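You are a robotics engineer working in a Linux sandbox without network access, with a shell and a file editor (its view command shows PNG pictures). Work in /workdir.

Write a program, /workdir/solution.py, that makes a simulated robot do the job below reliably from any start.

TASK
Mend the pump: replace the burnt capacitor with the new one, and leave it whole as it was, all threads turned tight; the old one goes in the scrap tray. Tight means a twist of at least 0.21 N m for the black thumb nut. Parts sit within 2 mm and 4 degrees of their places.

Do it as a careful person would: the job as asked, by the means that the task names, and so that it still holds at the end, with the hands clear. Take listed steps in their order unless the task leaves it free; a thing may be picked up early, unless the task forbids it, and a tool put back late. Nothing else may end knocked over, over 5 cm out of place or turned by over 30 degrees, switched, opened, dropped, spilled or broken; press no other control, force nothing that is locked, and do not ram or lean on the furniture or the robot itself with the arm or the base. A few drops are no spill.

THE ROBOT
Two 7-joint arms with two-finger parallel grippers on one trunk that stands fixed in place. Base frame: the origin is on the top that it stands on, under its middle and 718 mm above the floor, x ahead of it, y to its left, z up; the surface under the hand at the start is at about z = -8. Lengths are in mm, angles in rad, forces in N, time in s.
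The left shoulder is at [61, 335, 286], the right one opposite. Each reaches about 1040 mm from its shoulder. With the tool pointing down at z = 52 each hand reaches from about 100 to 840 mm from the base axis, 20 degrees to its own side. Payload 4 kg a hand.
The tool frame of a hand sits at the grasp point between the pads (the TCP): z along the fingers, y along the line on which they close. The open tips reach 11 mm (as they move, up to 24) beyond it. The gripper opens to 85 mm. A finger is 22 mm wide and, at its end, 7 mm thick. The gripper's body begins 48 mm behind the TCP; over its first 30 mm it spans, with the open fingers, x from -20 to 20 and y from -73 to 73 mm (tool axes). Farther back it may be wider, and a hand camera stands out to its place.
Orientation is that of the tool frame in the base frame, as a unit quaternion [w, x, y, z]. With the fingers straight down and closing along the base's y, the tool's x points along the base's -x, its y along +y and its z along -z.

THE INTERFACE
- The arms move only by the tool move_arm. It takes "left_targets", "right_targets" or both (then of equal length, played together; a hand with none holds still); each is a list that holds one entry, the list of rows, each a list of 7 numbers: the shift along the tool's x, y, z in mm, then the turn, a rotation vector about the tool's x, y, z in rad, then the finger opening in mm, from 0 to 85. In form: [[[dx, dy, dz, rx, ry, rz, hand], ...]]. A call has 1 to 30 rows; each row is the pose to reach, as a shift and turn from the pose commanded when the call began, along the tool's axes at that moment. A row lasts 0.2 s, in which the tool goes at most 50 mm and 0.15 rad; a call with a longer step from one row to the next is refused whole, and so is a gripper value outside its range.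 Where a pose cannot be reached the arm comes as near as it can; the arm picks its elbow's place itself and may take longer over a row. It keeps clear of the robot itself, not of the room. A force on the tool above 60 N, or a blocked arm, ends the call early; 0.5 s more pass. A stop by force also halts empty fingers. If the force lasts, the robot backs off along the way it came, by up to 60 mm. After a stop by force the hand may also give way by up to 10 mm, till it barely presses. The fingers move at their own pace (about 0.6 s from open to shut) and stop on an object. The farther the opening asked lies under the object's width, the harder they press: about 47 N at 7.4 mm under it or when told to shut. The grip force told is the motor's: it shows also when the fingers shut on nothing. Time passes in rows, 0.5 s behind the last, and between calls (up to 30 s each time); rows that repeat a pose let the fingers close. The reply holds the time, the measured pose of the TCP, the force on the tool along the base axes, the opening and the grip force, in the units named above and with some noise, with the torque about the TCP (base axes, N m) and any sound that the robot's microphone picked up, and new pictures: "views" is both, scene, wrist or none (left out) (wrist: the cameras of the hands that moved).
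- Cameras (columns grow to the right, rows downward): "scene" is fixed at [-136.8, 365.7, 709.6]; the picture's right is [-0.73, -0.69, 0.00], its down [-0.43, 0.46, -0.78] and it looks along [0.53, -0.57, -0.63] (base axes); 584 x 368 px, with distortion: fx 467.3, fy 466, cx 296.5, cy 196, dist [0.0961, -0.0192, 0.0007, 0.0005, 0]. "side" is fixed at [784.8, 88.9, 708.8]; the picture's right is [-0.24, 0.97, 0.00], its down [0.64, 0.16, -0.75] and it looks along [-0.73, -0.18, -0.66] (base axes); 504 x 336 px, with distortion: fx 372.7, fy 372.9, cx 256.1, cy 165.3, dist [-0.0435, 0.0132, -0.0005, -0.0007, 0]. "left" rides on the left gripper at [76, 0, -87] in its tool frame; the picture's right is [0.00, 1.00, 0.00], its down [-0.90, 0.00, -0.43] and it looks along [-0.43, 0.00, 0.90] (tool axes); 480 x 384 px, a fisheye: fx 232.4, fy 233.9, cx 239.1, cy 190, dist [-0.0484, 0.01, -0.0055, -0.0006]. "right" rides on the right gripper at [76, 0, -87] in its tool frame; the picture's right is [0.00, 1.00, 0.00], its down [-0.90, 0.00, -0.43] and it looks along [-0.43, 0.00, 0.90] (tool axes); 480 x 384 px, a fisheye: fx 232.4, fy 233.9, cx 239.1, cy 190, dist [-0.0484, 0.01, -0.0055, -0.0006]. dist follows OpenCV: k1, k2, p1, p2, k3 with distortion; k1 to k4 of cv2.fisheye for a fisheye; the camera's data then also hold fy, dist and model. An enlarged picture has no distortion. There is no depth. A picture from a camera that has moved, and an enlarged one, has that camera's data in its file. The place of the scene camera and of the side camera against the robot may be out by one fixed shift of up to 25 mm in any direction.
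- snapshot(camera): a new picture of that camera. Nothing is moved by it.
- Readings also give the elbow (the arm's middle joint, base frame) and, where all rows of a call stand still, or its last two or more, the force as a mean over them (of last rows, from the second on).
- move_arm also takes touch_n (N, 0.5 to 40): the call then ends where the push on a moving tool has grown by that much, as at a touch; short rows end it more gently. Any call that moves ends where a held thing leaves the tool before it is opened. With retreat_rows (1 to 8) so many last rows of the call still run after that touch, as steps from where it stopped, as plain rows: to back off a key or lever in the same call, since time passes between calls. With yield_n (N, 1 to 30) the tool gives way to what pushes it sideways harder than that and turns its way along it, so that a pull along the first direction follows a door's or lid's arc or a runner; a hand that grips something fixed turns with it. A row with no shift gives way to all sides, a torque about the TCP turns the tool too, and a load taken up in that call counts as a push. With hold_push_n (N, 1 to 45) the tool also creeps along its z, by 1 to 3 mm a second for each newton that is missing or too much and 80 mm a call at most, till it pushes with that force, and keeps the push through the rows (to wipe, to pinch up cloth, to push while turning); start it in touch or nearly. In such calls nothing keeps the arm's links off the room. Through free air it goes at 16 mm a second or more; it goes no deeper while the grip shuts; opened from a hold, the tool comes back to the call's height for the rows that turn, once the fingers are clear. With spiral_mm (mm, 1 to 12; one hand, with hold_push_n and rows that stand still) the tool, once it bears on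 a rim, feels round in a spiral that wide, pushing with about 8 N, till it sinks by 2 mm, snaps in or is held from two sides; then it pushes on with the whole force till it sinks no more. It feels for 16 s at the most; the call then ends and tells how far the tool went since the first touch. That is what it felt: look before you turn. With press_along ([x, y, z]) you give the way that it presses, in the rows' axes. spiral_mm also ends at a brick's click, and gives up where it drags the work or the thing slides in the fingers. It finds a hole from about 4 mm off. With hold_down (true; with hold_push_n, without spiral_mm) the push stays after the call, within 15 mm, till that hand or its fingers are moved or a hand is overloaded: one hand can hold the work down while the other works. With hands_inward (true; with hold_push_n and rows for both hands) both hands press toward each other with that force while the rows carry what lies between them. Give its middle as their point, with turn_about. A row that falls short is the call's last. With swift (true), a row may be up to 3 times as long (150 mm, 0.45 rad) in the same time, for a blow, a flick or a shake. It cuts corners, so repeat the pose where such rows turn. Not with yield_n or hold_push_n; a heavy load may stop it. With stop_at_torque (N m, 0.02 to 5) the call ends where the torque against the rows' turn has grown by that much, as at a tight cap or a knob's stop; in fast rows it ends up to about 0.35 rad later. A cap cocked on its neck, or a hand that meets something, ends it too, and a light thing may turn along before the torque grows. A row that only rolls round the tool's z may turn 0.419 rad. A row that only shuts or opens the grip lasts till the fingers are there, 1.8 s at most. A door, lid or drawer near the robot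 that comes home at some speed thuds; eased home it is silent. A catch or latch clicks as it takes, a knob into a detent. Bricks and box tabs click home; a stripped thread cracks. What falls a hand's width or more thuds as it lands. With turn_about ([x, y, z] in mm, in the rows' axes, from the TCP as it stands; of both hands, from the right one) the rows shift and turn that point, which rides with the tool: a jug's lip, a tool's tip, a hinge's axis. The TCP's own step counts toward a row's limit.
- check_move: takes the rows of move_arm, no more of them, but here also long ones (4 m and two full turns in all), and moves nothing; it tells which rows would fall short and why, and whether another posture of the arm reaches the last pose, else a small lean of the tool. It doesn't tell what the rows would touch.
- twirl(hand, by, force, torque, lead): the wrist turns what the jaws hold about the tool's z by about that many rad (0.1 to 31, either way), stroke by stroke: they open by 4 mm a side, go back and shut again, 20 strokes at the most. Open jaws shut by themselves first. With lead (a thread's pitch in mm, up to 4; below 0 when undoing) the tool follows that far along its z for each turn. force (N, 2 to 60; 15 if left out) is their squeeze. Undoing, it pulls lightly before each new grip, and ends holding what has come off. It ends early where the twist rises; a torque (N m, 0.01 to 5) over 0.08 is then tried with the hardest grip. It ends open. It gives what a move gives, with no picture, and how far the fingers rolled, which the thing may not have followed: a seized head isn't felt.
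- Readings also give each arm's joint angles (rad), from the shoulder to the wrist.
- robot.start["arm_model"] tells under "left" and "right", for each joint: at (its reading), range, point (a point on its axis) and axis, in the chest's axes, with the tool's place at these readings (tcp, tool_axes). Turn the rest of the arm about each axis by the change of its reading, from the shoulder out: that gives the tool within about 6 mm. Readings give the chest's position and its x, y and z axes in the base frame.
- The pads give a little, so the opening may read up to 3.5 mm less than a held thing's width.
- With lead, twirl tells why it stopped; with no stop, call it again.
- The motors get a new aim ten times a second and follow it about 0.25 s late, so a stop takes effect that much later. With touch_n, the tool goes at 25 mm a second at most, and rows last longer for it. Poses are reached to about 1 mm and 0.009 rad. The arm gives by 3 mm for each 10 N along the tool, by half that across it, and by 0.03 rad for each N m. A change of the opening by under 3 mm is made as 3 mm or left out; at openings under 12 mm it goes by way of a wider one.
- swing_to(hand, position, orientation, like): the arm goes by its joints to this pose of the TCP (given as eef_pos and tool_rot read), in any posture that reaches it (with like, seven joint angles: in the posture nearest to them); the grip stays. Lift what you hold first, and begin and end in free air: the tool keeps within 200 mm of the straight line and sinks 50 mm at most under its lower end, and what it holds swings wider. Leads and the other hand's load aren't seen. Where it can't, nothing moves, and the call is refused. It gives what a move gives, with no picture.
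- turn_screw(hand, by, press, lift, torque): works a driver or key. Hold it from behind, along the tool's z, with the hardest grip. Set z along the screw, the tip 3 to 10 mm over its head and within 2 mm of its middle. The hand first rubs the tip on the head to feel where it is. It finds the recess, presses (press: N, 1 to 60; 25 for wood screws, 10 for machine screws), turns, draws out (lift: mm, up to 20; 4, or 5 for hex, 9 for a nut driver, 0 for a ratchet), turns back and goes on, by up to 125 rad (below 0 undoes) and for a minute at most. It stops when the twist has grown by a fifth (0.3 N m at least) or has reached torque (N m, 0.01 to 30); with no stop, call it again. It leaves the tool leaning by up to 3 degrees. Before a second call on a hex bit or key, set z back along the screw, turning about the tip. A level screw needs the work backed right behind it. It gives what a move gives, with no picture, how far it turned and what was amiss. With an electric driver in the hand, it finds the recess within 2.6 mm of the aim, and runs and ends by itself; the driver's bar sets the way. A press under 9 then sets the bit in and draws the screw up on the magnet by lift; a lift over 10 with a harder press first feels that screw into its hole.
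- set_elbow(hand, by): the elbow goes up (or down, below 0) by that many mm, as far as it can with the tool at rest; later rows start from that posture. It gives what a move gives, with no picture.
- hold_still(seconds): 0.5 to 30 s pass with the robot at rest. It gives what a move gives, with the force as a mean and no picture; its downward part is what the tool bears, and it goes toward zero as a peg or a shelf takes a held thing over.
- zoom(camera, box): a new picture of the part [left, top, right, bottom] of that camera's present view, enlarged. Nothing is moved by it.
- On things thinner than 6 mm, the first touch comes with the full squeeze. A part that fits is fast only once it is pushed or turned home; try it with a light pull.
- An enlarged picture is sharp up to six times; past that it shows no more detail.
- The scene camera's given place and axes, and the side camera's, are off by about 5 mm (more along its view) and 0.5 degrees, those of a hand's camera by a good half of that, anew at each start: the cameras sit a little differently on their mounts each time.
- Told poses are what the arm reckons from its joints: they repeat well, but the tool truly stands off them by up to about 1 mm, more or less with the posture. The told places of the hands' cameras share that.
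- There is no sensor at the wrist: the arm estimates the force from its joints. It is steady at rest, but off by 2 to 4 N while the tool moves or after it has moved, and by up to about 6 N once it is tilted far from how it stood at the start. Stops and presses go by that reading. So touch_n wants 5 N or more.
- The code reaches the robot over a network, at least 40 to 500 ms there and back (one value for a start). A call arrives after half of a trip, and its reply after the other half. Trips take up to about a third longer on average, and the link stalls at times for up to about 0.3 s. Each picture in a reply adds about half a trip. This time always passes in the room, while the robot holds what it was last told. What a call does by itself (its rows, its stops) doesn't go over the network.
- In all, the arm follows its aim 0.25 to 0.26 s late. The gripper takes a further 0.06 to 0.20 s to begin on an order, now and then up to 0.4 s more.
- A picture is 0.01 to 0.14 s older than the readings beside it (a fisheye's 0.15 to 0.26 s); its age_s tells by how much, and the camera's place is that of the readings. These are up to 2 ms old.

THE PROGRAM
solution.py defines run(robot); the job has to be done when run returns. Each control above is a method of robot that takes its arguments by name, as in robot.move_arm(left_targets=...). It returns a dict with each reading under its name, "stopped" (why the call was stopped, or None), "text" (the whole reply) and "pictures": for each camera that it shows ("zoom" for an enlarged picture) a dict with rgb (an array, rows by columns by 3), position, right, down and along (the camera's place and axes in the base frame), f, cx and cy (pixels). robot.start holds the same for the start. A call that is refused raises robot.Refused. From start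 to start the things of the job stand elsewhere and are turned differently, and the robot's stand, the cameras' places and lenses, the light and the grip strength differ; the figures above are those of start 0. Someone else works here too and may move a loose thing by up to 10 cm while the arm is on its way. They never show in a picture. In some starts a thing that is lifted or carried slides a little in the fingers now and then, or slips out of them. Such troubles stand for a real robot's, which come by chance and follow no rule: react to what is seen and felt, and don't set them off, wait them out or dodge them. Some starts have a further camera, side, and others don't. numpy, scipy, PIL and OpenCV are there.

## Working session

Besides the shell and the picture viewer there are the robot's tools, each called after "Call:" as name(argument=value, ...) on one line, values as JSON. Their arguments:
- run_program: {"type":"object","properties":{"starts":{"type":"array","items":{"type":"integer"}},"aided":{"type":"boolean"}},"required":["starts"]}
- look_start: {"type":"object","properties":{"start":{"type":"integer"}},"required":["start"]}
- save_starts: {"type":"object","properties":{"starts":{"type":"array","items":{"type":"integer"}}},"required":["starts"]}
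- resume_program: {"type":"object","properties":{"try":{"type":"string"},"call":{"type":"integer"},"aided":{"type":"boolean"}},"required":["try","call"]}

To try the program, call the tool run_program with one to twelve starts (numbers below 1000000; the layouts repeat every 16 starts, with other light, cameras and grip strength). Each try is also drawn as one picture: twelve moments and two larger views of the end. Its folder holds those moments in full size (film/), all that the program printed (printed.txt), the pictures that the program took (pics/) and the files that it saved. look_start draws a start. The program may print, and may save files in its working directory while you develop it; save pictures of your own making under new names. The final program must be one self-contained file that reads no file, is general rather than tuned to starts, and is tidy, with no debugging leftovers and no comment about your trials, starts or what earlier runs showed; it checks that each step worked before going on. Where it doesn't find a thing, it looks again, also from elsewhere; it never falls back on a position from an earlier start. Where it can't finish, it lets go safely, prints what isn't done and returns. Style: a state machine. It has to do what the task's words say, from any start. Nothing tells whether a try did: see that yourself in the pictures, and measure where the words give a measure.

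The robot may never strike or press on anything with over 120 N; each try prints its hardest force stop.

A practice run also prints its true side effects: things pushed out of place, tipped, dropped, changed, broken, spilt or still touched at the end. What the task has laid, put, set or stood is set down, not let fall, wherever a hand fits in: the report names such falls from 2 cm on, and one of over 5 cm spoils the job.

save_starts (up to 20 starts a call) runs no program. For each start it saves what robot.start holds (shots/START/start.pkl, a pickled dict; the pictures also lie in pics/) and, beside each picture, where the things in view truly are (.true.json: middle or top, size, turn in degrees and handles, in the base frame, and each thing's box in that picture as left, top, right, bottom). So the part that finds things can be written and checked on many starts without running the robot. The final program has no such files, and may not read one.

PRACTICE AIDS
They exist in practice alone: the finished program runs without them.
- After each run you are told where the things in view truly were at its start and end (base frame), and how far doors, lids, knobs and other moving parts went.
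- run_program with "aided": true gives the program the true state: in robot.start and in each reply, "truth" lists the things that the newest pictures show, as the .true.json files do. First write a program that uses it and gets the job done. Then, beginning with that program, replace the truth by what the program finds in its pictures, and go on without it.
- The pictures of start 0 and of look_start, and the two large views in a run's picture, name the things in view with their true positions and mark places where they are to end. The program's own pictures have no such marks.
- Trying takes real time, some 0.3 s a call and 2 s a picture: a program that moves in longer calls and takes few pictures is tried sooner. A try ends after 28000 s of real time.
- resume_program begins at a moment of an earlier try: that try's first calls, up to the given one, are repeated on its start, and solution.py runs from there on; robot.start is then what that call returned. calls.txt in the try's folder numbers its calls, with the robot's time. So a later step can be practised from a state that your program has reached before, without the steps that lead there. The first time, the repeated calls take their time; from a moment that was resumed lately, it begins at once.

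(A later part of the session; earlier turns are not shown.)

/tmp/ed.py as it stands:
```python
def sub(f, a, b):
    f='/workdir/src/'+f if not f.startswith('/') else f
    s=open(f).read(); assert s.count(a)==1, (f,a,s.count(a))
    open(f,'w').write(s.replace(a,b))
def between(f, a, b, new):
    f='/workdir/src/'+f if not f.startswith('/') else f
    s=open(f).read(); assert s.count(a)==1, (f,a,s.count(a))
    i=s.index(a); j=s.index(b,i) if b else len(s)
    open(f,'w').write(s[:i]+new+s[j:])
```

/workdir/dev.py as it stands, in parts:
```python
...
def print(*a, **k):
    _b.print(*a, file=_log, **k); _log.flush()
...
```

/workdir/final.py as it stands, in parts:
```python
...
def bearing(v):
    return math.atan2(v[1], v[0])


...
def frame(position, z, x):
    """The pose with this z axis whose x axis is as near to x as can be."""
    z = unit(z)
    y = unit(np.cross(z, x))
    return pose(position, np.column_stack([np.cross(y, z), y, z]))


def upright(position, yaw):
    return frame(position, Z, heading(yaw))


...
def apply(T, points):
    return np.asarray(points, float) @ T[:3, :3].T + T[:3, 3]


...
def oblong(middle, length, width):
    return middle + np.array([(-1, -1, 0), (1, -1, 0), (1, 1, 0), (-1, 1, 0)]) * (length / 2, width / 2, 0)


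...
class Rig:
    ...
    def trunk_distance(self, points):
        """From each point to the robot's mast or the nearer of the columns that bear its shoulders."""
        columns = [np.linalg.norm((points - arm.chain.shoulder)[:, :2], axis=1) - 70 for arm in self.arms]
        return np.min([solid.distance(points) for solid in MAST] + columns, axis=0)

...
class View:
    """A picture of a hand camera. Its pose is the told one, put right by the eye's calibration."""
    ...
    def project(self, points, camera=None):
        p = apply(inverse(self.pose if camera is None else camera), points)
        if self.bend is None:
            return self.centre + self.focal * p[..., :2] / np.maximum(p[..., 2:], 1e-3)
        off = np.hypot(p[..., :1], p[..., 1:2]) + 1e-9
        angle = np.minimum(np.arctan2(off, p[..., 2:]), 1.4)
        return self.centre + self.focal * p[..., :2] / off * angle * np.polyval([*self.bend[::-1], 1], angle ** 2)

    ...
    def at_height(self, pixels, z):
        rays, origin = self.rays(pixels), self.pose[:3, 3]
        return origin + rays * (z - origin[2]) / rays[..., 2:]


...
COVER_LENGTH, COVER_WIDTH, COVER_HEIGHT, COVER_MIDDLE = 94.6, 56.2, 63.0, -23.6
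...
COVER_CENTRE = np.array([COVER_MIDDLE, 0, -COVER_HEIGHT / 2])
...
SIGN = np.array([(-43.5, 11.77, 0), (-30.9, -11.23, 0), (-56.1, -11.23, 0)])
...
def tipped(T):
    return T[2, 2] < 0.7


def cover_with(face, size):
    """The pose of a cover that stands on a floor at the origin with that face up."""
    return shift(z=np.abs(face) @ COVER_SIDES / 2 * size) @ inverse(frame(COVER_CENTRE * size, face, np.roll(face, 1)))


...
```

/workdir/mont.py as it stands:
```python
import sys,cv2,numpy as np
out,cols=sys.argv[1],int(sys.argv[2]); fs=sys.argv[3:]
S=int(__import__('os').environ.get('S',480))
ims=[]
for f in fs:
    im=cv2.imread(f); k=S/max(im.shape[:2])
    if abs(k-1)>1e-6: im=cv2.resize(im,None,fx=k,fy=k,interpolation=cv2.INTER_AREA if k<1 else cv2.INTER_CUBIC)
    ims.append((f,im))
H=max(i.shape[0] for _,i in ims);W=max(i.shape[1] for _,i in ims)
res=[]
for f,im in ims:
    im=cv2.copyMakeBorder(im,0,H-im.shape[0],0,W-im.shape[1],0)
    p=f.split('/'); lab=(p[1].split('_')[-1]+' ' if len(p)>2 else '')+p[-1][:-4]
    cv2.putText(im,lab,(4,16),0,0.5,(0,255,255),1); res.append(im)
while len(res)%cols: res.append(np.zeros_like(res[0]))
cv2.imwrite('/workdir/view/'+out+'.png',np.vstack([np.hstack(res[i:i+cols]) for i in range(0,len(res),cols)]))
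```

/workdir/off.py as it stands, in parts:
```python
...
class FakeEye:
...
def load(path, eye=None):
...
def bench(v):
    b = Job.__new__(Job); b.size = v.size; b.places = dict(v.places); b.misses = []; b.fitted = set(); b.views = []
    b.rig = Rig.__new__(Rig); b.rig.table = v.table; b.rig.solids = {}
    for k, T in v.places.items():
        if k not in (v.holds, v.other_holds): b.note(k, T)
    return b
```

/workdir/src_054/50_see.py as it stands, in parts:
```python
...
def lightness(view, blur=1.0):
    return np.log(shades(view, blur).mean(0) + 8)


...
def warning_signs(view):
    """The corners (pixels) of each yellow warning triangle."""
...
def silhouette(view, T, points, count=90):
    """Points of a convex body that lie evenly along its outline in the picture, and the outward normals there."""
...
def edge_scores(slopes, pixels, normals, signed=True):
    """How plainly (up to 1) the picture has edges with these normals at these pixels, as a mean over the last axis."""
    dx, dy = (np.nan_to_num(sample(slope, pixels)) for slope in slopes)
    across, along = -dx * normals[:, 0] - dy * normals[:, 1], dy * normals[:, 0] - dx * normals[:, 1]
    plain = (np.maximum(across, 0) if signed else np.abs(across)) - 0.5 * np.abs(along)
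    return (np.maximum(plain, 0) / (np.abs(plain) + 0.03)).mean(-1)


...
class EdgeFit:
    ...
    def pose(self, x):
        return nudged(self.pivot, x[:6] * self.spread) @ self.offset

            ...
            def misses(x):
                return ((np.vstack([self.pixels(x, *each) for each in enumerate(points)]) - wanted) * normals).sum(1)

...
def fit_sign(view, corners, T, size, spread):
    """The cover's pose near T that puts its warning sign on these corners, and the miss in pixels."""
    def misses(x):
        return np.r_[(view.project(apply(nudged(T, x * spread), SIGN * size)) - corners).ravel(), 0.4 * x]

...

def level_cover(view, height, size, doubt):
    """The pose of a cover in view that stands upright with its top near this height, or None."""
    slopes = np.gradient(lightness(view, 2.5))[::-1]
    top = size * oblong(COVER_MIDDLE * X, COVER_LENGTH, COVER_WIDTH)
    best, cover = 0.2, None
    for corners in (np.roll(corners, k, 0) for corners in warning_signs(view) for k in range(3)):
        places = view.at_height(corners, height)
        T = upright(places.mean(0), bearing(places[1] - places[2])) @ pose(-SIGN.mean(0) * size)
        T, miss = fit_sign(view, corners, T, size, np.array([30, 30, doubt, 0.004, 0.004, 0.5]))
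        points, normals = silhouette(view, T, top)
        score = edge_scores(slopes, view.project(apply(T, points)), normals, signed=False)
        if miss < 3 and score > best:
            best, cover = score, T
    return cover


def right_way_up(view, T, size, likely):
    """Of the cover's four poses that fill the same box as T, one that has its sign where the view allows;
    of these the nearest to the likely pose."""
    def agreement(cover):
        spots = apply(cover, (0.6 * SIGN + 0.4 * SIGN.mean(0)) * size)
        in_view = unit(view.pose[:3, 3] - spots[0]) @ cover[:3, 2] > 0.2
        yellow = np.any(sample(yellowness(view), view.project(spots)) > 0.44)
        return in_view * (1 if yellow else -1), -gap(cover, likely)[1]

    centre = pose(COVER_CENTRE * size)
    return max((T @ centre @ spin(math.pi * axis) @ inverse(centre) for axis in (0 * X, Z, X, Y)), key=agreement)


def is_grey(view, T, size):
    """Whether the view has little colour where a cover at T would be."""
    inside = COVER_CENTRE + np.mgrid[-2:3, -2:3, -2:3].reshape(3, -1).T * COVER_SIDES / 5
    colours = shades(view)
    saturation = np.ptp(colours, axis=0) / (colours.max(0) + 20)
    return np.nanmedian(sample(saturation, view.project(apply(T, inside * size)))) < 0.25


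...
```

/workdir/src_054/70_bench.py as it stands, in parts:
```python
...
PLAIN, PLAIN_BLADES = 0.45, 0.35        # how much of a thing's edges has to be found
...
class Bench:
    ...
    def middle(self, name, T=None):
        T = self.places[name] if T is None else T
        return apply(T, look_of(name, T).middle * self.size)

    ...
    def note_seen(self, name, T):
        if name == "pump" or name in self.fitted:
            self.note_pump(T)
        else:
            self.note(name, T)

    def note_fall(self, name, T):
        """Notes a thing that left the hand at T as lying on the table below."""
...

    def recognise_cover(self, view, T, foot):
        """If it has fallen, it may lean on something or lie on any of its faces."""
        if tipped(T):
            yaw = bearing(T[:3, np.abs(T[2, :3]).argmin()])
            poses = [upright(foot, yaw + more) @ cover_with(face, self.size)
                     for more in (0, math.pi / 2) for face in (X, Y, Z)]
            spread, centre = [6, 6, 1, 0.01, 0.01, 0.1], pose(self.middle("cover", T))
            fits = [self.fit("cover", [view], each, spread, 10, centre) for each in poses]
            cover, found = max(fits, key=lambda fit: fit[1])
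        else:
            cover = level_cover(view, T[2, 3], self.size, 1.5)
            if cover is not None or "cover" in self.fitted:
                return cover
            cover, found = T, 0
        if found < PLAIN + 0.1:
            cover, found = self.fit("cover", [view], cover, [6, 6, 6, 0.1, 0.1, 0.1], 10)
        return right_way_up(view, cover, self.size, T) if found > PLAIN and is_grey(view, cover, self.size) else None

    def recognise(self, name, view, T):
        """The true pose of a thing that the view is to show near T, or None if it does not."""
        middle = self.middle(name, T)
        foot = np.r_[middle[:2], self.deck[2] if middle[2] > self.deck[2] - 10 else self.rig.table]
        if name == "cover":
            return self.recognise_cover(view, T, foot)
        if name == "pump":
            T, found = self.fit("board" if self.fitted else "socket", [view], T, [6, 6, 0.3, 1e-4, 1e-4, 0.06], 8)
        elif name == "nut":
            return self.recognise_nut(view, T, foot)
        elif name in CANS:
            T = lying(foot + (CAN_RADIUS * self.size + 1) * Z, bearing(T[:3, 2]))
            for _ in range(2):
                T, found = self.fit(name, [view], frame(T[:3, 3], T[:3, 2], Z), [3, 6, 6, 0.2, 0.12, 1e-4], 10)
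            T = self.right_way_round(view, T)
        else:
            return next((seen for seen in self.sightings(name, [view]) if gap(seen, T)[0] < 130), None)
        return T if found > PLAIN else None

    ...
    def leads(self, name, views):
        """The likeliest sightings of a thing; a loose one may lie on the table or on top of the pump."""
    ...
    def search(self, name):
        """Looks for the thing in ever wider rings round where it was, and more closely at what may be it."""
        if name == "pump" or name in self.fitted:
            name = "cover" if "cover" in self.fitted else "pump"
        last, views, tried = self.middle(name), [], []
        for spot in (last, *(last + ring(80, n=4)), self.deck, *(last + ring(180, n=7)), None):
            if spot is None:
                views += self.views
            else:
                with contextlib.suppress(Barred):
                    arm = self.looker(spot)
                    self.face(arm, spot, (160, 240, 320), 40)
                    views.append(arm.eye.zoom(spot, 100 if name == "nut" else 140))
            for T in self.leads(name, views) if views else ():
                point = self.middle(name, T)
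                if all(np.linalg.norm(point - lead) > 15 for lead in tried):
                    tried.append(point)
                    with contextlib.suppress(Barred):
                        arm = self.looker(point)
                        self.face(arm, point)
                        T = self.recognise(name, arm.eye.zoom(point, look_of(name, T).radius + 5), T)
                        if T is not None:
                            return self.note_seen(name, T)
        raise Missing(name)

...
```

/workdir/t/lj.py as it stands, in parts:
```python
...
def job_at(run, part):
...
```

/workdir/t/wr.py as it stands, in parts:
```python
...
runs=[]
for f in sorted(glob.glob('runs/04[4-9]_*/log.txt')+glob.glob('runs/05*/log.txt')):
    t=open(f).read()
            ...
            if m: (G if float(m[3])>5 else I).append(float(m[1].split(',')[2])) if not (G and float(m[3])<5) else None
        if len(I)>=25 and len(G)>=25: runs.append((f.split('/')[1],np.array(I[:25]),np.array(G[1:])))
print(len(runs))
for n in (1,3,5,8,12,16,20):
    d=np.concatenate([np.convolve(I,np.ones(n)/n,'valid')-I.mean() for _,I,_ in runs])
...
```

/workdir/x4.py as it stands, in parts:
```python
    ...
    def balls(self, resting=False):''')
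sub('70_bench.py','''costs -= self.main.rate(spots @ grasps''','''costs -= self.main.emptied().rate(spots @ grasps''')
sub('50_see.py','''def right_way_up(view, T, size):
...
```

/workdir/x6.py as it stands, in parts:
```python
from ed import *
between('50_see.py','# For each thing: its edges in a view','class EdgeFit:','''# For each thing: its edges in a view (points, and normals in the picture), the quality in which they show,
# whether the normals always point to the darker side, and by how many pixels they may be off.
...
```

```bash
cd /workdir; sed -n '/== take_cover #2[34]/,$p' runs/055_start224/log.txt | grep -v "move_arm\|swing_to" | cut -c1-170 | head -150; cat lv.sh
```

```text
== take_cover #231 t=594.6 main=right size=0.954 table=-9.0 cpu=68
  picture v233_take_cover_zr
    fit board 1 found 0.90 moved [1.55 0.27 0.09] turned [ 0.    0.   -0.09]
  picture v235_take_cover_zr
!! TROUBLE take_cover the cover slipped out of the right hand ['take_cover', 'rise', 'go', 'play']
   place pump [289.11 -51.51 166.06] x [ 0.24 -0.97 -0.  ] z [-0. -0.  1.]
   place stud [289.11 -51.51 166.06] x [ 0.24 -0.97 -0.  ] z [-0. -0.  1.]
   place cover [ 138.5  -103.19   52.2 ] x [ 0. -1. -0.] z [-0. -0.  1.]
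   place new [279.35 -12.54 110.95] x [ 0.24 -0.97 -0.  ] z [-0. -0.  1.]
take_cover: the cover slipped out of the right hand
== recover #243 t=609.4 main=right size=0.954 table=-9.0 cpu=69
  picture v250_recover_zl
  picture v252_recover_zl
    fit cover 1 found 0.46 moved [ -4.53 -16.76  -0.16] turned [ 0.07 -0.02 -0.08]
    fit cover 1 found 0.90 moved [ 2.39 -0.04  0.14] turned [-0.04  0.02 -0.1 ]
    fit cover 1 found 0.26 moved [ 3.81 20.85  0.38] turned [-0.01 -0.14 -0.17]
    fit cover 1 found 0.26 moved [-3.06  0.87  0.26] turned [-0.09 -0.07  0.03]
    fit cover 1 found 0.39 moved [  1.78 -19.8   -0.08] turned [ 0.06 -0.17  0.04]
    fit cover 1 found 0.31 moved [0.82 0.86 0.18] turned [0.02 0.05 0.19]
   place cover [ 227.7  -114.49   17.98] x [ 0.66 -0.75  0.  ] z [0.75 0.66 0.  ]
== take_cover #252 t=630.8 main=right size=0.954 table=-9.0 cpu=72
== turn_cover #252 t=630.8 main=right size=0.954 table=-9.0 cpu=72
  picture v258_turn_cover_zr
    fit cover 1 found 0.34 moved [-19.09  14.68  -0.97] turned [ 0.01 -0.15 -0.05]
    fit cover 1 found 0.86 moved [-1.36 -0.94  0.9 ] turned [ 0.07  0.06 -0.02]
    fit cover 1 found 0.26 moved [17.16  2.62  0.65] turned [-0.01  0.1   0.36]
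    fit cover 1 found 0.49 moved [-8.06 17.19 -1.19] turned [0.05 0.02 0.44]
    fit cover 1 found 0.33 moved [ 0.23 18.83 -0.06] turned [ 0.01 -0.01 -0.02]
    fit cover 1 found 0.28 moved [-4.52  6.19 -0.15] turned [0.02 0.01 0.05]
   place cover [ 226.37 -115.41   18.68] x [ 0.66 -0.75  0.  ] z [ 0.75  0.66 -0.  ]
== park_cover #265 t=662.4 main=right size=0.954 table=-9.0 cpu=75
   place cover [161.19 189.05  18.93] x [ 1.  0. -0.] z [-0.  1.  0.]
== take_cover #272 t=678.5 main=right size=0.954 table=-9.0 cpu=77
== turn_cover #272 t=678.5 main=right size=0.954 table=-9.0 cpu=77
  picture v274_turn_cover_zr
    fit cover 1 found 0.44 moved [ 5.77  6.66 -0.38] turned [-0.08 -0.01  0.18]
    fit cover 1 found 0.28 moved [10.95 14.88 -0.05] turned [-0.14 -0.21 -0.04]
    fit cover 1 found 0.30 moved [ 1.71  3.49 -0.12] turned [-0.02 -0.   -0.24]
    fit cover 1 found 0.57 moved [11.18  3.12  0.24] turned [-0.09 -0.28  0.03]
    fit cover 1 found 0.67 moved [-2.58  1.1   2.15] turned [-0.04 -0.19 -0.01]
    fit cover 1 found 0.25 moved [ 1.34 16.59 -0.11] turned [ 0.03  0.07 -0.18]
   place cover [158.62 190.    19.92] x [1. 0. 0.] z [-0.  1.  0.]
== park_cover #281 t=693.4 main=right size=0.954 table=-9.0 cpu=80
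   place cover [ 198.88 -171.6    57.98] x [-0.  0.  1.] z [1. 0. 0.]
== take_cover #288 t=711.6 main=right size=0.954 table=-9.0 cpu=83
== turn_cover #288 t=711.6 main=right size=0.954 table=-9.0 cpu=83
  picture v291_turn_cover_zr
    fit cover 1 found 0.47 moved [ 4.55  3.27 -0.46] turned [-0.26  0.17 -0.02]
    fit cover 1 found 0.27 moved [-0.59 18.21  0.11] turned [0.03 0.85 0.06]
    fit cover 1 found 0.32 moved [-13.25  -0.34   1.41] turned [ 0.11 -0.13  0.19]
    fit cover 1 found 0.83 moved [ 0.12 -0.27  0.11] turned [-0.04 -0.   -0.22]
    fit cover 1 found 0.39 moved [-12.84   3.17   0.39] turned [-0.06  0.27 -0.04]
    fit cover 1 found 0.30 moved [ 2.78 17.59 -0.35] turned [ 0.03 -0.08 -0.04]
   place cover [ 199.06 -171.99   58.71] x [-0. -0.  1.] z [1. 0. 0.]
== park_cover #298 t=728.4 main=right size=0.954 table=-9.0 cpu=86
   place cover [161.39 189.35  53.05] x [1. 0. 0.] z [-0. -0.  1.]
== take_cover #305 t=746.8 main=right size=0.954 table=-9.0 cpu=89
  picture v307_take_cover_zr
    fit board 1 found 0.96 moved [-0.17  0.06  0.08] turned [-0.    0.    0.06]
  picture v309_take_cover_zr
  picture v318_take_cover_zr
    fit cover 1 found 0.65 moved [ 0.73 -0.01 -0.53] turned [-0.24  0.15  0.06]
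    fit cover 1 found 0.29 moved [-10.09  -2.61  -2.31] turned [-0.11  6.01  0.1 ]
    fit cover 1 found 0.68 moved [-2.11 -0.02  3.11] turned [-0.19  9.8   0.07]
    fit cover 1 found 0.66 moved [ 2.68  0.02 -4.56] turned [-0.31 -9.23  0.07]
    fit cover 1 found 0.66 moved [  4.89   0.02 -13.35] turned [ -0.41 -28.1    0.02]
    fit cover 1 found 0.66 moved [  0.7   -0.02 -12.52] turned [-0.23  0.1   0.06]
    fit cover 1 found 0.65 moved [-0.33  0.04  0.12] turned [-0.02  0.4   0.03]
   place pump [288.94 -51.44 166.14] x [ 0.24 -0.97 -0.  ] z [-0. -0.  1.]
   place stud [288.94 -51.44 166.14] x [ 0.24 -0.97 -0.  ] z [-0. -0.  1.]
   place cover [163.42 187.73  52.29] x [1. 0. 0.] z [-0. -0.  1.]
   place new [279.13 -12.48 111.03] x [ 0.24 -0.97 -0.  ] z [-0. -0.  1.]
== fit_cover #318 t=764.5 main=right size=0.954 table=-9.0 cpu=93
!! TROUBLE fit_cover the cover slipped out of the right hand ['fit_cover', 'travel', 'play']
fit_cover: the cover slipped out of the right hand
== recover #319 t=769.7 main=right size=0.954 table=-9.0 cpu=93
  picture v321_recover_zr
  picture v323_recover_zr
    fit cover 1 found 0.25 moved [ 0.73 -0.21  4.37] turned [ 6.48 -1.72  2.23]
  picture v325_recover_zr
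  picture v327_recover_zr
    fit cover 1 found 0.26 moved [12.28  2.22 -2.27] turned [ 0.09 -1.65 -6.72]
  picture v329_recover_zr
  picture v331_recover_zr
  picture v338_recover_zl
  picture v340_recover_zl
    fit cover 1 found 0.34 moved [ 6.07 13.27  0.14] turned [-0.45 -0.11 -0.  ]
    fit cover 1 found 0.30 moved [-18.5    3.93  -0.06] turned [ 0.1  -0.18 -0.22]
    fit cover 1 found 0.30 moved [-1.37  8.96 -0.04] turned [-0.05  0.07 -0.95]
    fit cover 1 found 0.39 moved [-0.36  9.21  0.24] turned [-0.48  0.01 -0.12]
    fit cover 1 found 0.31 moved [ 0.82 12.59  0.17] turned [-0.08 -0.84  0.09]
    fit cover 1 found 0.29 moved [-18.44  25.51   0.52] turned [-0.1   0.28  0.15]
    fit cover 1 found 0.49 moved [-3.24  3.88 -0.98] turned [-1.33  8.15 -3.  ]
   place cover [25.09 42.23 57.85] x [-0.06 -0.14  0.99] z [0.02 0.99 0.14]
== take_cover #340 t=804.0 main=right size=0.954 table=-9.0 cpu=102
== turn_cover #340 t=804.0 main=right size=0.954 table=-9.0 cpu=102
!! TROUBLE turn_cover the right hand finds no room there ['turn_cover', 'grasps', 'ranked']
turn_cover: the right hand finds no room there
== recover #340 t=804.0 main=right size=0.954 table=-9.0 cpu=102
== take_cover #340 t=804.0 main=left size=0.954 table=-9.0 cpu=102
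== turn_cover #340 t=804.0 main=left size=0.954 table=-9.0 cpu=102
!! TROUBLE turn_cover the left hand finds no room there ['turn_cover', 'grasps', 'ranked']
turn_cover: the left hand finds no room there
== recover #340 t=804.0 main=left size=0.954 table=-9.0 cpu=102
== take_cover #340 t=804.0 main=right size=0.954 table=-9.0 cpu=102
== turn_cover #340 t=804.0 main=right size=0.954 table=-9.0 cpu=102
!! TROUBLE turn_cover the right hand finds no room there ['turn_cover', 'grasps', 'ranked']
turn_cover: the right hand finds no room there
== recover #340 t=804.0 main=right size=0.954 table=-9.0 cpu=102
== take_cover #340 t=804.0 main=left size=0.954 table=-9.0 cpu=102
== turn_cover #340 t=804.0 main=left size=0.954 table=-9.0 cpu=102
!! TROUBLE turn_cover the left hand finds no room there ['turn_cover', 'grasps', 'ranked']
turn_cover: the left hand finds no room there
== recover #340 t=804.0 main=left size=0.954 table=-9.0 cpu=102
== take_cover #340 t=804.0 main=right size=0.954 table=-9.0 cpu=102
== turn_cover #340 t=804.0 main=right size=0.954 table=-9.0 cpu=102
!! TROUBLE turn_cover the right hand finds no room there ['turn_cover', 'grasps', 'ranked']
turn_cover: the right hand finds no room there
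== recover #340 t=804.0 main=right size=0.954 table=-9.0 cpu=102
== take_cover #340 t=804.0 main=left size=0.954 table=-9.0 cpu=103
== turn_cover #340 t=804.0 main=left size=0.954 table=-9.0 cpu=103
!! TROUBLE turn_cover the left hand finds no room there ['turn_cover', 'grasps', 'ranked']
turn_cover: the left hand finds no room there
== recover #340 t=804.0 main=left size=0.954 table=-9.0 cpu=103
== take_cover #340 t=804.0 main=right size=0.954 table=-9.0 cpu=103
== turn_cover #340 t=804.0 main=right size=0.954 table=-9.0 cpu=103
!! TROUBLE turn_cover the right hand finds no room there ['turn_cover', 'grasps', 'ranked']
turn_cover: the right hand finds no room there
== recover #340 t=804.0 main=right size=0.954 table=-9.0 cpu=103
== take_cover #340 t=804.0 main=left size=0.954 table=-9.0 cpu=103
== turn_cover #340 t=804.0 main=left size=0.954 table=-9.0 cpu=103
!! TROUBLE turn_cover the left hand finds no room there ['turn_cover', 'grasps', 'ranked']
turn_cover: the left hand finds no room there
== give_up #340 t=804.0 main=left size=0.954 table=-9.0 cpu=103
Not done: the cover is not on; the nut is not tight
# lv.sh RUN FROM TO
cut -c1-300 runs/$1/log.txt | sed 's/ q=\[[^]]*\]//; s/move_arm//; s/; the commanded pose.*//; s/ M=\[[^]]*\]//; s/stopped in row \([0-9]*\) .*changed by.*/STOP\1/' | sed -n "/$2/,/$3/p" | grep -vE "n=[0-9]+  t=.*/0.[012] $" | grep -v "found 0.[0-4]" | cut -c1-${4:-150}
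```

View /workdir/runs/055_start224/film.png

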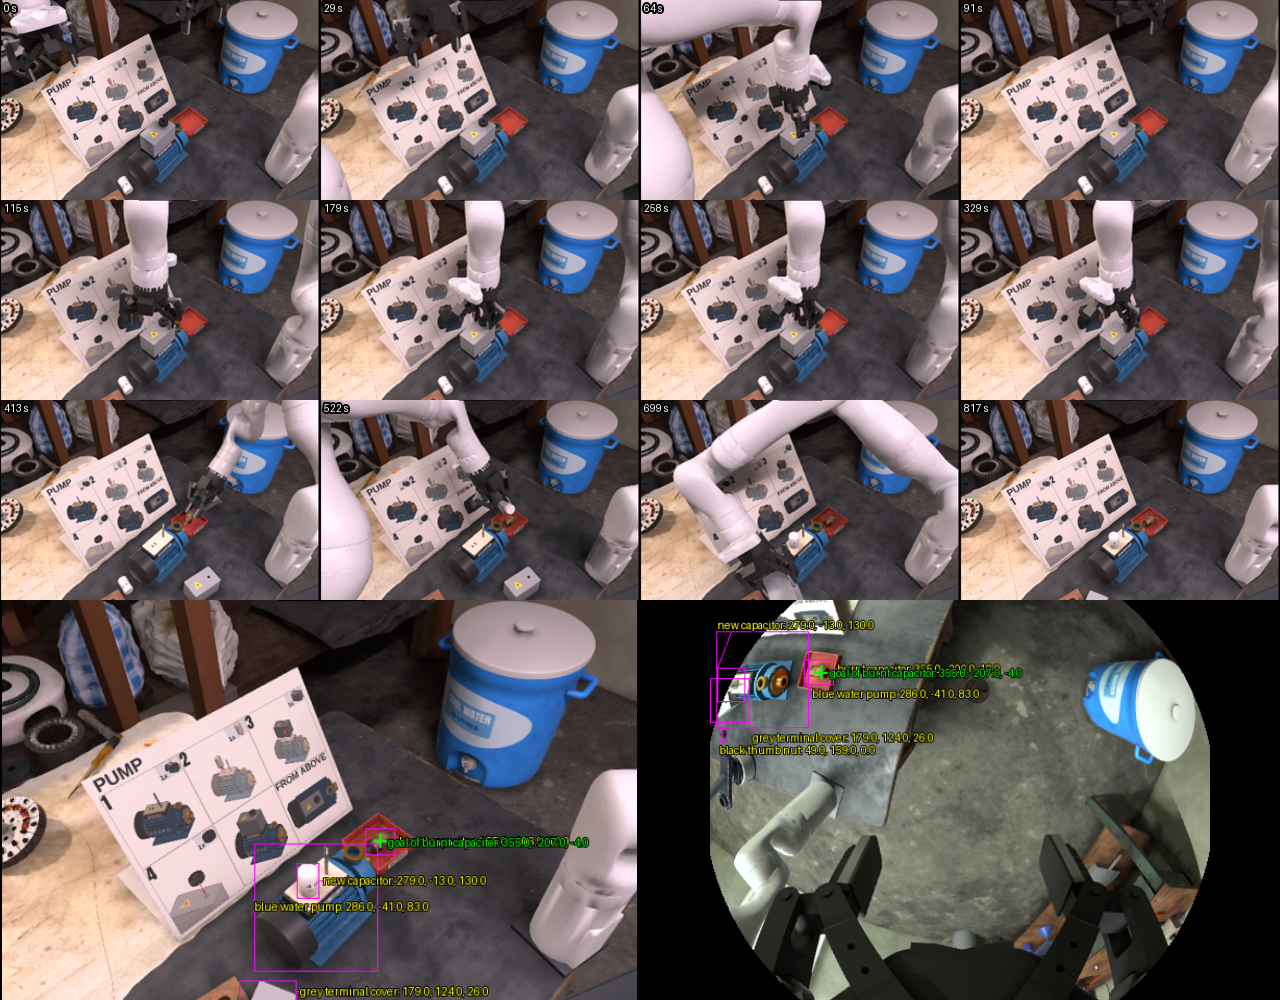

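```bash
cd /workdir && S=330 python3 mont.py s224 4 runs/055_start224/v3{21,23,25,27,29,31,38,40}_*.png && python3 - <<'EOF'
import pickle
d=pickle.load(open('/workdir/runs/055_start224/v327_recover_zr.pkl','rb'))
print({k:v for k,v in d['truth'].items() if 'cover' in k or 'block' in k})
EOF
cat off.py | head -40
```

```text
{'grey terminal cover': {'name': 'grey terminal cover', 'centre': [179.0, 124.0, 26.0], 'size': [90.0, 53.0, 60.0], 'yaw': -53.0, 'tilt': 9, 'foot_top_z': [-8.0, 59.0]}, 'spares block': {'name': 'spares block', 'centre': [246.0, 150.0, 2.0], 'size': [65.0, 65.0, 20.0], 'yaw': -89.0, 'tilt': 0, 'foot_top_z': [-8.0, 12.0]}}
# offline helpers: load the sources and saved views
import glob, pickle, types, sys, os
def load_src():
    g = {}
    for f in sorted(glob.glob('/workdir/src/*.py')):
        exec(compile(open(f).read(), f, 'exec'), g)
    return g
globals().update({k: v for k, v in load_src().items() if not k.startswith('__')})
np.set_printoptions(precision=2, suppress=True, linewidth=220)
class FakeEye:
    def __init__(self): self.correction = np.zeros(6)
def load(path, eye=None):
    path = path.rsplit('.', 1)[0] if path.endswith(('.png', '.pkl')) else path
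    d = pickle.load(open(path + '.pkl', 'rb'))
    v = View.__new__(View); v.__dict__.update(d)
    v.rgb = cv2.imread(path + '.png')[:, :, ::-1].copy()
    if eye is None:
        eye = FakeEye(); eye.correction = d.get('correction', np.zeros(6)).copy()
    v.eye = eye; v.path = path
    return v
def draw(v, pts, colour=(0, 255, 0), im=None, r=1):
    if im is None: im = v.rgb[:, :, ::-1].copy()
    for p in np.reshape(v.project(pts), (-1, 2)):
        if np.abs(p).max() < 5000: cv2.circle(im, (int(round(p[0] * 16)), int(round(p[1] * 16))), r * 16, colour, -1, cv2.LINE_AA, 4)
    return im
def sheet(name, ims, cols=4, size=360, labels=None):
    out = []
    for i, im in enumerate(ims):
        k = size / max(im.shape[:2]); im = cv2.resize(im, None, fx=k, fy=k, interpolation=cv2.INTER_AREA if k < 1 else cv2.INTER_CUBIC)
        if im.ndim == 2: im = cv2.cvtColor(im, cv2.COLOR_GRAY2BGR)
        if labels: cv2.putText(im, str(labels[i]), (4, 14), 0, 0.45, (0, 255, 255), 1)
        out.append(im)
    H = max(i.shape[0] for i in out); W = max(i.shape[1] for i in out)
    out = [cv2.copyMakeBorder(i, 0, H - i.shape[0], 0, W - i.shape[1], 0) for i in out]
    while len(out) % cols: out.append(np.zeros_like(out[0]))
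    cv2.imwrite(f'/workdir/view/{name}.png', np.vstack([np.hstack(out[i:i + cols]) for i in range(0, len(out), cols)]))
def bench(v):
    b = Job.__new__(Job); b.size = v.size; b.places = dict(v.places); b.misses = []; b.fitted = set(); b.views = []
    b.rig = Rig.__new__(Rig); b.rig.table = v.table; b.rig.solids = {}
    for k, T in v.places.items():
```

View /workdir/view/s224.png

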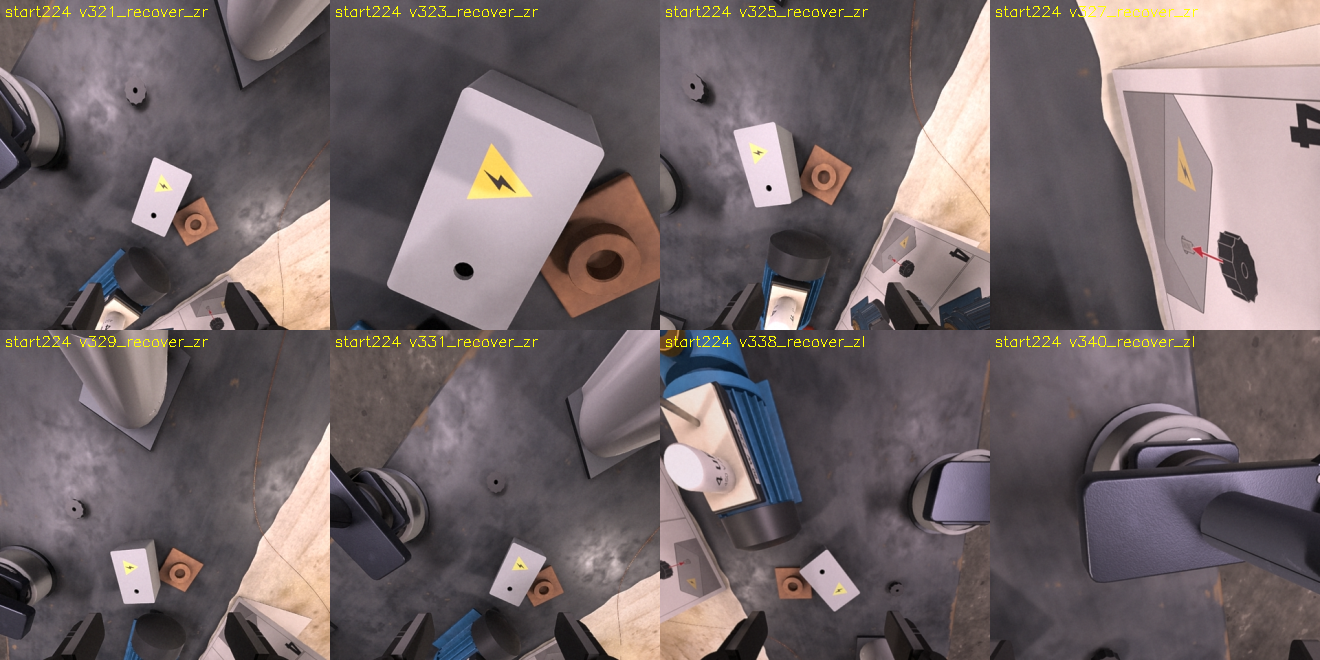

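```bash
cd /workdir && cat > /tmp/e3.py <<'EOF'
from ed import *
between('50_see.py', "def level_cover(", "def right_way_up", '''def signed_covers(view, height, size, doubt, sway):
    """The three ways in which a cover with its top near this height may bear each sign in view, and their misses."""
    for corners in (np.roll(corners, k, 0) for corners in warning_signs(view) for k in range(3)):
        places = view.at_height(corners, height)
        T = upright(places.mean(0), bearing(places[1] - places[2])) @ pose(-SIGN.mean(0) * size)
        yield fit_sign(view, corners, T, size, np.array([30, 30, doubt, sway, sway, 0.5]))


def level_cover(view, height, size, doubt):
    """The pose of a cover in view that stands upright with its top near this height, or None."""
    slopes = np.gradient(lightness(view, 2.5))[::-1]
    top = size * oblong(COVER_MIDDLE * X, COVER_LENGTH, COVER_WIDTH)
    best, cover = 0.2, None
    for T, miss in signed_covers(view, height, size, doubt, 0.004):
        points, normals = silhouette(view, T, top)
        score = edge_scores(slopes, view.project(apply(T, points)), normals, signed=False)
        if miss < 3 and score > best:
            best, cover = score, T
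    return cover


''')
between('70_bench.py', "    def recognise_cover(", "    def recognise(self", '''    def recognise_cover(self, view, T, foot):
        """If it has fallen, it may lean on something or lie on any of its faces."""
        def best(poses, spread, pivot=None):
            return max((self.fit("cover", [view], each, spread, 10, pivot) for each in poses), key=lambda fit: fit[1])

        leaning = [6, 6, 6, 0.1, 0.1, 0.1]
        if tipped(T):
            yaw = bearing(T[:3, np.abs(T[2, :3]).argmin()])
            poses = [upright(foot, yaw + more) @ cover_with(face, self.size)
                     for more in (0, math.pi / 2) for face in (X, Y, Z)]
            cover, found = best(poses, [6, 6, 1, 0.01, 0.01, 0.1], pose(self.middle("cover", T)))
            if found < PLAIN + 0.1:
                cover, found = best([cover], leaning)
        else:
            cover = level_cover(view, T[2, 3], self.size, 1.5)
            if cover is not None or "cover" in self.fitted:
                return cover
            cover, found = best([T, *signed_covers(view, T[2, 3], self.size, 6, 0.1)], leaning)
        return right_way_up(view, cover, self.size, T) if found > PLAIN and is_grey(view, cover, self.size) else None

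''')
EOF
PYTHONPATH=. python3 /tmp/e3.py; sed -n 40,60p off.py; cat > /tmp/c.py <<'EOF'
import sys; sys.path.insert(0,'/workdir')
from off import *
R='/workdir/runs/055_start224/'
w=load(R+'v321_recover_zr'); b=bench(w)
L=b.leads('cover',[w]); print([ (T[:3,3].round(),tipped(T)) for T in L])
v=load(R+'v323_recover_zr')
f=b.fit
def fit(*a,**k):
    r=f(*a,**k); print('  found %.2f'%r[1], r[0][:3,3], r[0][:3,2], 'from', a[2][:3,3], a[2][:3,2]); return r
b.fit=fit
T=b.recognise('cover',v,L[0]); print(apply(T,COVER_CENTRE*b.size), math.degrees(bearing(T[:3,0])), math.degrees(math.acos(T[2,2])))
w2=load(R+'v325_recover_zr'); L=b.leads('cover',[w,w2]); print([ (T[:3,3].round(),tipped(T)) for T in L])
for T0 in L[1:2]: print(b.recognise('cover',load(R+'v327_recover_zr'),T0))
EOF
OMP_NUM_THREADS=1 python3 /tmp/c.py; ls runs/054_start304/pics | tail -24; cat runs/054_start304/pics/$(ls runs/054_start304/pics | grep json | tail -1)
```

```text
    for k, T in v.places.items():
        if k not in (v.holds, v.other_holds): b.note(k, T)
    return b
370_zoom.json
370_zoom.png
371_zoom.json
371_zoom.png
386_zoom.json
386_zoom.png
387_zoom.json
387_zoom.png
402_zoom.json
402_zoom.png
403_zoom.json
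403_zoom.png
418_zoom.json
418_zoom.png
419_zoom.json
419_zoom.png
488_zoom.json
488_zoom.png
489_zoom.json
489_zoom.png
532_zoom.json
532_zoom.png
533_zoom.json
533_zoom.png
{"position": [253.1, 41.8, 329.6], "right": [0.8717, 0.4901, -0.0007], "down": [0.4433, -0.7879, 0.4274], "along": [0.2089, -0.3729, -0.904], "f": 1346.6, "cx": 365.6, "cy": 21.3, "age_s": 0.198}Traceback (most recent call last):
  File "/tmp/c.py", line 5, in <module>
    L=b.leads('cover',[w]); print([ (T[:3,3].round(),tipped(T)) for T in L])
  File "/workdir/src/70_bench.py", line 222, in leads
    low, high = (self.sightings(look, views, floor + LOOKS[look].height * self.size)
    ^^^^^^^^^
  File "/workdir/src/70_bench.py", line 222, in <genexpr>
    low, high = (self.sightings(look, views, floor + LOOKS[look].height * self.size)
                 ~~~~~~~~~~~~~~^^^^^^^^^^^^^^^^^^^^^^^^^^^^^^^^^^^^^^^^^^^^^^^^^^^^^
  File "/workdir/src/70_bench.py", line 128, in sightings
    if weight > 1.5 and -10 < self.rig.trunk_distance(T[None, :3, 3]) < 700:
                              ~~~~~~~~~~~~~~~~~~~~~~~^^^^^^^^^^^^^^^^
  File "/workdir/src/30_motion.py", line 33, in trunk_distance
    columns = [np.linalg.norm((points - arm.chain.shoulder)[:, :2], axis=1) - 70 for arm in self.arms]
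                                                                                            ^^^^^^^^^
AttributeError: 'Rig' object has no attribute 'arms'
```

```bash
cd /workdir && cat > /tmp/e4.py <<'EOF'
from ed import *
between('50_see.py', "def signed_covers(", "def right_way_up", '''def signed_covers(view, height, size, doubt, sway):
    """The poses in which a cover with its top near this height, and tilted by about the sway, bears a sign in view."""
    for corners in (np.roll(corners, k, 0) for corners in warning_signs(view) for k in range(3)):
        places = view.at_height(corners, height)
        T = upright(places.mean(0), bearing(places[1] - places[2])) @ pose(-SIGN.mean(0) * size)
        T, miss = fit_sign(view, corners, T, size, np.array([30, 30, doubt, sway, sway, 0.5]))
        if miss < 3:
            yield T


def level_cover(view, height, size, doubt):
    """The pose of a cover in view that stands upright with its top near this height, or None."""
    slopes = np.gradient(lightness(view, 2.5))[::-1]
    top = size * oblong(COVER_MIDDLE * X, COVER_LENGTH, COVER_WIDTH)
    best, cover = 0.2, None
    for T in signed_covers(view, height, size, doubt, 0.004):
        points, normals = silhouette(view, T, top)
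        score = edge_scores(slopes, view.project(apply(T, points)), normals, signed=False)
        if score > best:
            best, cover = score, T
    return cover


''')
sub('70_bench.py', """                        if T is not None:
                            return self.note_seen(name, T)""", """                        if T is not None and self.rig.trunk_distance(self.middle(name, T)[None]) > -10:
                            return self.note_seen(name, T)""")
EOF
PYTHONPATH=. python3 /tmp/e4.py; cat > /tmp/c.py <<'EOF'
import sys; sys.path.insert(0,'/workdir'); sys.path.insert(0,'/workdir/t')
from lj import *
import off
R='/workdir/runs/055_start224/'
r,b=job_at('055_start224','319_recover')
b.main.holds=None; b.note_fall('cover',b.places['cover'])
load=off.load
w=load(R+'v321_recover_zr')
L=b.leads('cover',[w]); print([ (T[:3,3].round(),tipped(T)) for T in L])
v=load(R+'v323_recover_zr')
f=b.fit
def fit(*a,**k):
    r=f(*a,**k); print('  found %.2f'%r[1], r[0][:3,3], r[0][:3,2], 'from', a[2][:3,3], a[2][:3,2]); return r
b.fit=fit
T=b.recognise('cover',v,L[0]); print(apply(T,COVER_CENTRE*b.size), math.degrees(bearing(T[:3,0])), math.degrees(math.acos(T[2,2])))
w2=load(R+'v325_recover_zr'); L=b.leads('cover',[w,w2]); print([ (T[:3,3].round(),tipped(T)) for T in L])
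for T0 in L[1:2]: print(b.recognise('cover',load(R+'v327_recover_zr'),T0))
print(b.rig.trunk_distance(np.array([[26,15,31.]])))
EOF
OMP_NUM_THREADS=1 python3 /tmp/c.py
```

```text
[(array([176., 173.,  51.]), np.False_), (array([159., 144.,  67.]), np.True_)]
  found 0.25 [176.32 172.78  55.42] [ 0.09 -0.07  0.99] from [175.59 172.99  51.05] [0. 0. 1.]
  found 0.27 [174.92 173.22  63.49] [ 0.09 -0.19  0.98] from [173.11 174.24  68.19] [ 0.07 -0.18  0.98]
  found 0.27 [121.83 125.15  49.81] [-0.08 -0.28  0.96] from [120.02 126.01  54.81] [-0.08 -0.25  0.97]
  found 0.77 [189.5  103.28  56.35] [-0.12 -0.09  0.99] from [189.93 102.88  55.85] [-0.13 -0.09  0.99]
[179.42 123.87  26.63] -52.78832566816982 8.475137167366201
[(array([175., 173.,  51.]), np.False_), (array([436., 140.,  51.]), np.False_), (array([156., 144.,  67.]), np.True_)]
  found 0.26 [448.67 142.41  48.78] [-0.03 -0.    1.  ] from [436.39 140.2   51.05] [0. 0. 1.]
None
[-17.98]
```

```bash
cd /workdir && cat > t/yaw.py <<'EOF'
import sys,json; sys.path.insert(0,'/workdir')
from off import *
run,height,size=sys.argv[1],float(sys.argv[2]),float(sys.argv[3])
for f in sorted(glob.glob(f'/workdir/runs/{run}/pics/*_zoom.json'))[-int(sys.argv[4]):]:
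    d=json.load(open(f)); v=View.__new__(View); v.rgb=cv2.imread(f[:-4]+'png')[:,:,::-1].copy(); v.eye=FakeEye()
    v.told=frame(d['position'],d['along'],d['right']); v.focal=np.array([d['f']]*2); v.centre=np.array([d['cx'],d['cy']]); v.bend=None
    T=level_cover(v,height,size,5)
    if T is not None: print(f.split('/')[-1],T[:3,3],round(math.degrees(bearing(T[:3,0])),1))
EOF
OMP_NUM_THREADS=1 python3 t/yaw.py 054_start304 166 0.954 14; sed -i "s#glob.glob('runs/04\[4-9\]_\*/log.txt')+glob.glob('runs/05\*/log.txt')#glob.glob(f'runs/{sys.argv[1]}/log.txt')#; s/^import glob/import sys,glob/; s/len(I)>=25 and len(G)>=25/len(I)>=15 and len(G)>=15/; s/I\[:25\]/I[:15]/; s/(1,3,5,8,12,16,20)/(1,)/" t/wr.py; python3 t/wr.py '05[35]_*' | head -22; sed -n '/== tighten/,/== finish/p' runs/055_start304/log.txt | grep twirl | cut -c1-20,90-400 | tail -8
```

```text
353_zoom.json [289.41 -52.08 165.51] -75.9
370_zoom.json [289.72 -52.49 165.57] -75.9
386_zoom.json [289.75 -52.54 165.63] -76.0
402_zoom.json [289.85 -52.41 165.66] -75.9
418_zoom.json [289.7  -52.57 165.37] -75.9
488_zoom.json [289.59 -53.17 165.56] -86.2
532_zoom.json [288.68 -53.94 165.32] -87.2
17
1 std 0.062 max 0.243
053_start179 0.03 15 [6 4 5 5 6 6 6 5 4 7 3 7 7 6 5]
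053_start181 0.06 15 [5 5 6 6 4 6 3 5 3 6 7 7 7 6 7]
053_start182 0.05 15 [5 8 8 5 4 7 6 3 8 6 4 3 5 5 5]
053_start185 0.02 15 [4 4 6 3 5 4 4 6 6 7 6 3 5 6 6]
053_start186 -0.06 15 [7 7 5 9 7 7 4 6 4 6 5 6 5 5 5]
053_start189 -0.04 15 [4 5 6 6 6 8 5 6 7 8 4 7 7 7 6]
053_start190 0.01 15 [3 1 5 5 5 3 5 5 4 5 5 4 4 2 5]
053_start193 -0.15 15 [5 4 3 5 4 3 6 6 5 6 5 6 6 5 5]
053_start220 -0.21 15 [3 6 5 6 6 8 8 5 6 6 6 7 6 7 5]
053_start228 -0.09 15 [5 6 6 6 3 6 6 7 6 4 3 6 5 4 5]
053_start232 -0.04 15 [4 4 5 4 5 5 5 4 5 4 6 6 6 4 5]
053_start236 0.22 15 [4 5 4 5 3 6 4 5 6 5 4 6 5 4 6]
055_start192 0.00 15 [3 2 5 6 4 5 6 7 5 7 4 4 6 2 6]
055_start208 -0.08 28 [4 4 5 5 3 3 4 4 2 3 3 3 2 0 1 0 1 2 3 5 5 4 5 6 7 5 7 6]
055_start209 0.05 15 [6 7 7 7 7 7 7 7 7 7 8 7 6 8 6]
055_start225 0.08 36 [3 2 4 3 2 3 4 3 1 1 1 0 0 1 2 2 1 2 0 0 1 0 3 4 4 4 3 3 3 3 6 4 5 5 5 5]
055_start304 0.04 36 [ 4  3  4  4  3  3  5  2  3  4  3  1  4  3  3  0  2  2  1  0 -1  0 -1  2  2  4  5  4  5  4  4  5  6  6  4  4]
12 [(12, 0.54), (12, 0.53), (12, 0.55), (12, 0.47), (12, 0.62), (12, 0.61), (12, 0.42), (12, 0.48), (12, 0.61), (12, 0.53), (12, 0.47), (12, 0.49), (12, 0.49), (12, 0.35), (12, 0.68), (34, 0.39), (34, 0.4)]
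15 [(15, 0.55), (15, 0.56), (15, 0.55), (15, 0.49), (15, 0.6), (15, 0.62), (15, 0.41), (15, 0.5), (15, 0.6), (15, 0.51), (15, 0.48), (15, 0.49), (15, 0.49), (28, 0.37), (15, 0.68), (36, 0.37), (36, 0.38)]
  #353 twirl right n=[287.8, -51.3, 194.2] q=[0.83, 0.26, -0.06, 1.95, 0.02, 0.93, -1.18] F=[-1.6, 1.5, -0.2] M=[-0.25, -0.2, -0.02] w=41.2/0.0 fingers rolled: 2.618 | strokes: 2
  #364 twirl right n=[287.1, -51.1, 194.5] q=[0.99, 0.26, 0.13, 1.96, -0.04, 0.93, -1.12] F=[0.4, -0.8, 0.9] M=[0.01, 0.04, -0.01] w=41.6/0.1 fingers rolled: 2.618 | strokes: 2
  #366 twirl right n=[287.5, -50.7, 194.3] q=[0.86, 0.26, -0.03, 1.95, 0.01, 0.93, -1.17] F=[-1.4, 1.1, 1.6] M=[-0.24, -0.26, 0.09] w=41.6/0.0 fingers rolled: 2.618 | strokes: 2
  #368 twirl right np=[287.4, -51.1, 193.8] q=[0.8, 0.27, -0.1, 1.95, 0.03, 0.93, -1.19] F=[-1.8, -0.2, 1.3] M=[0.11, -0.23, 0.09] w=41.6/0.1 fingers rolled: 2.618 | strokes: 2
  #380 twirl right np=[288.6, -51.6, 193.1] q=[0.99, 0.26, 0.13, 1.96, -0.04, 0.93, -1.11] F=[-2.0, 1.3, 1.7] M=[-0.12, -0.35, -0.02] w=40.8/0.1 fingers rolled: 2.618 | strokes: 2
  #382 twirl right np=[288.3, -51.4, 193.6] q=[0.85, 0.26, -0.03, 1.96, 0.0, 0.92, -1.16] F=[-0.7, 1.7, 1.9] M=[-0.25, -0.08, 0.06] w=40.8/0.0 fingers rolled: 2.618 | strokes: 2
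  #384 twirl right np=[289.3, -51.6, 192.6] q=[0.8, 0.27, -0.1, 1.95, 0.03, 0.92, -1.18] F=[-2.9, -1.0, 0.9] M=[0.2, -0.39, 0.04] w=41.6/0.1 fingers rolled: 2.618 | strokes: 2
  #395 twirl right np=[287.5, -51.5, 193.7] q=[1.0, 0.26, 0.13, 1.96, -0.04, 0.93, 0.04] F=[-3.9, 2.1, 0.2] M=[-0.19, -0.57, -0.01] w=41.6/0.0 fingers rolled: 1.99 | strokes: 3 | stopped: the twist at the wrist rose to the torque asked for
```

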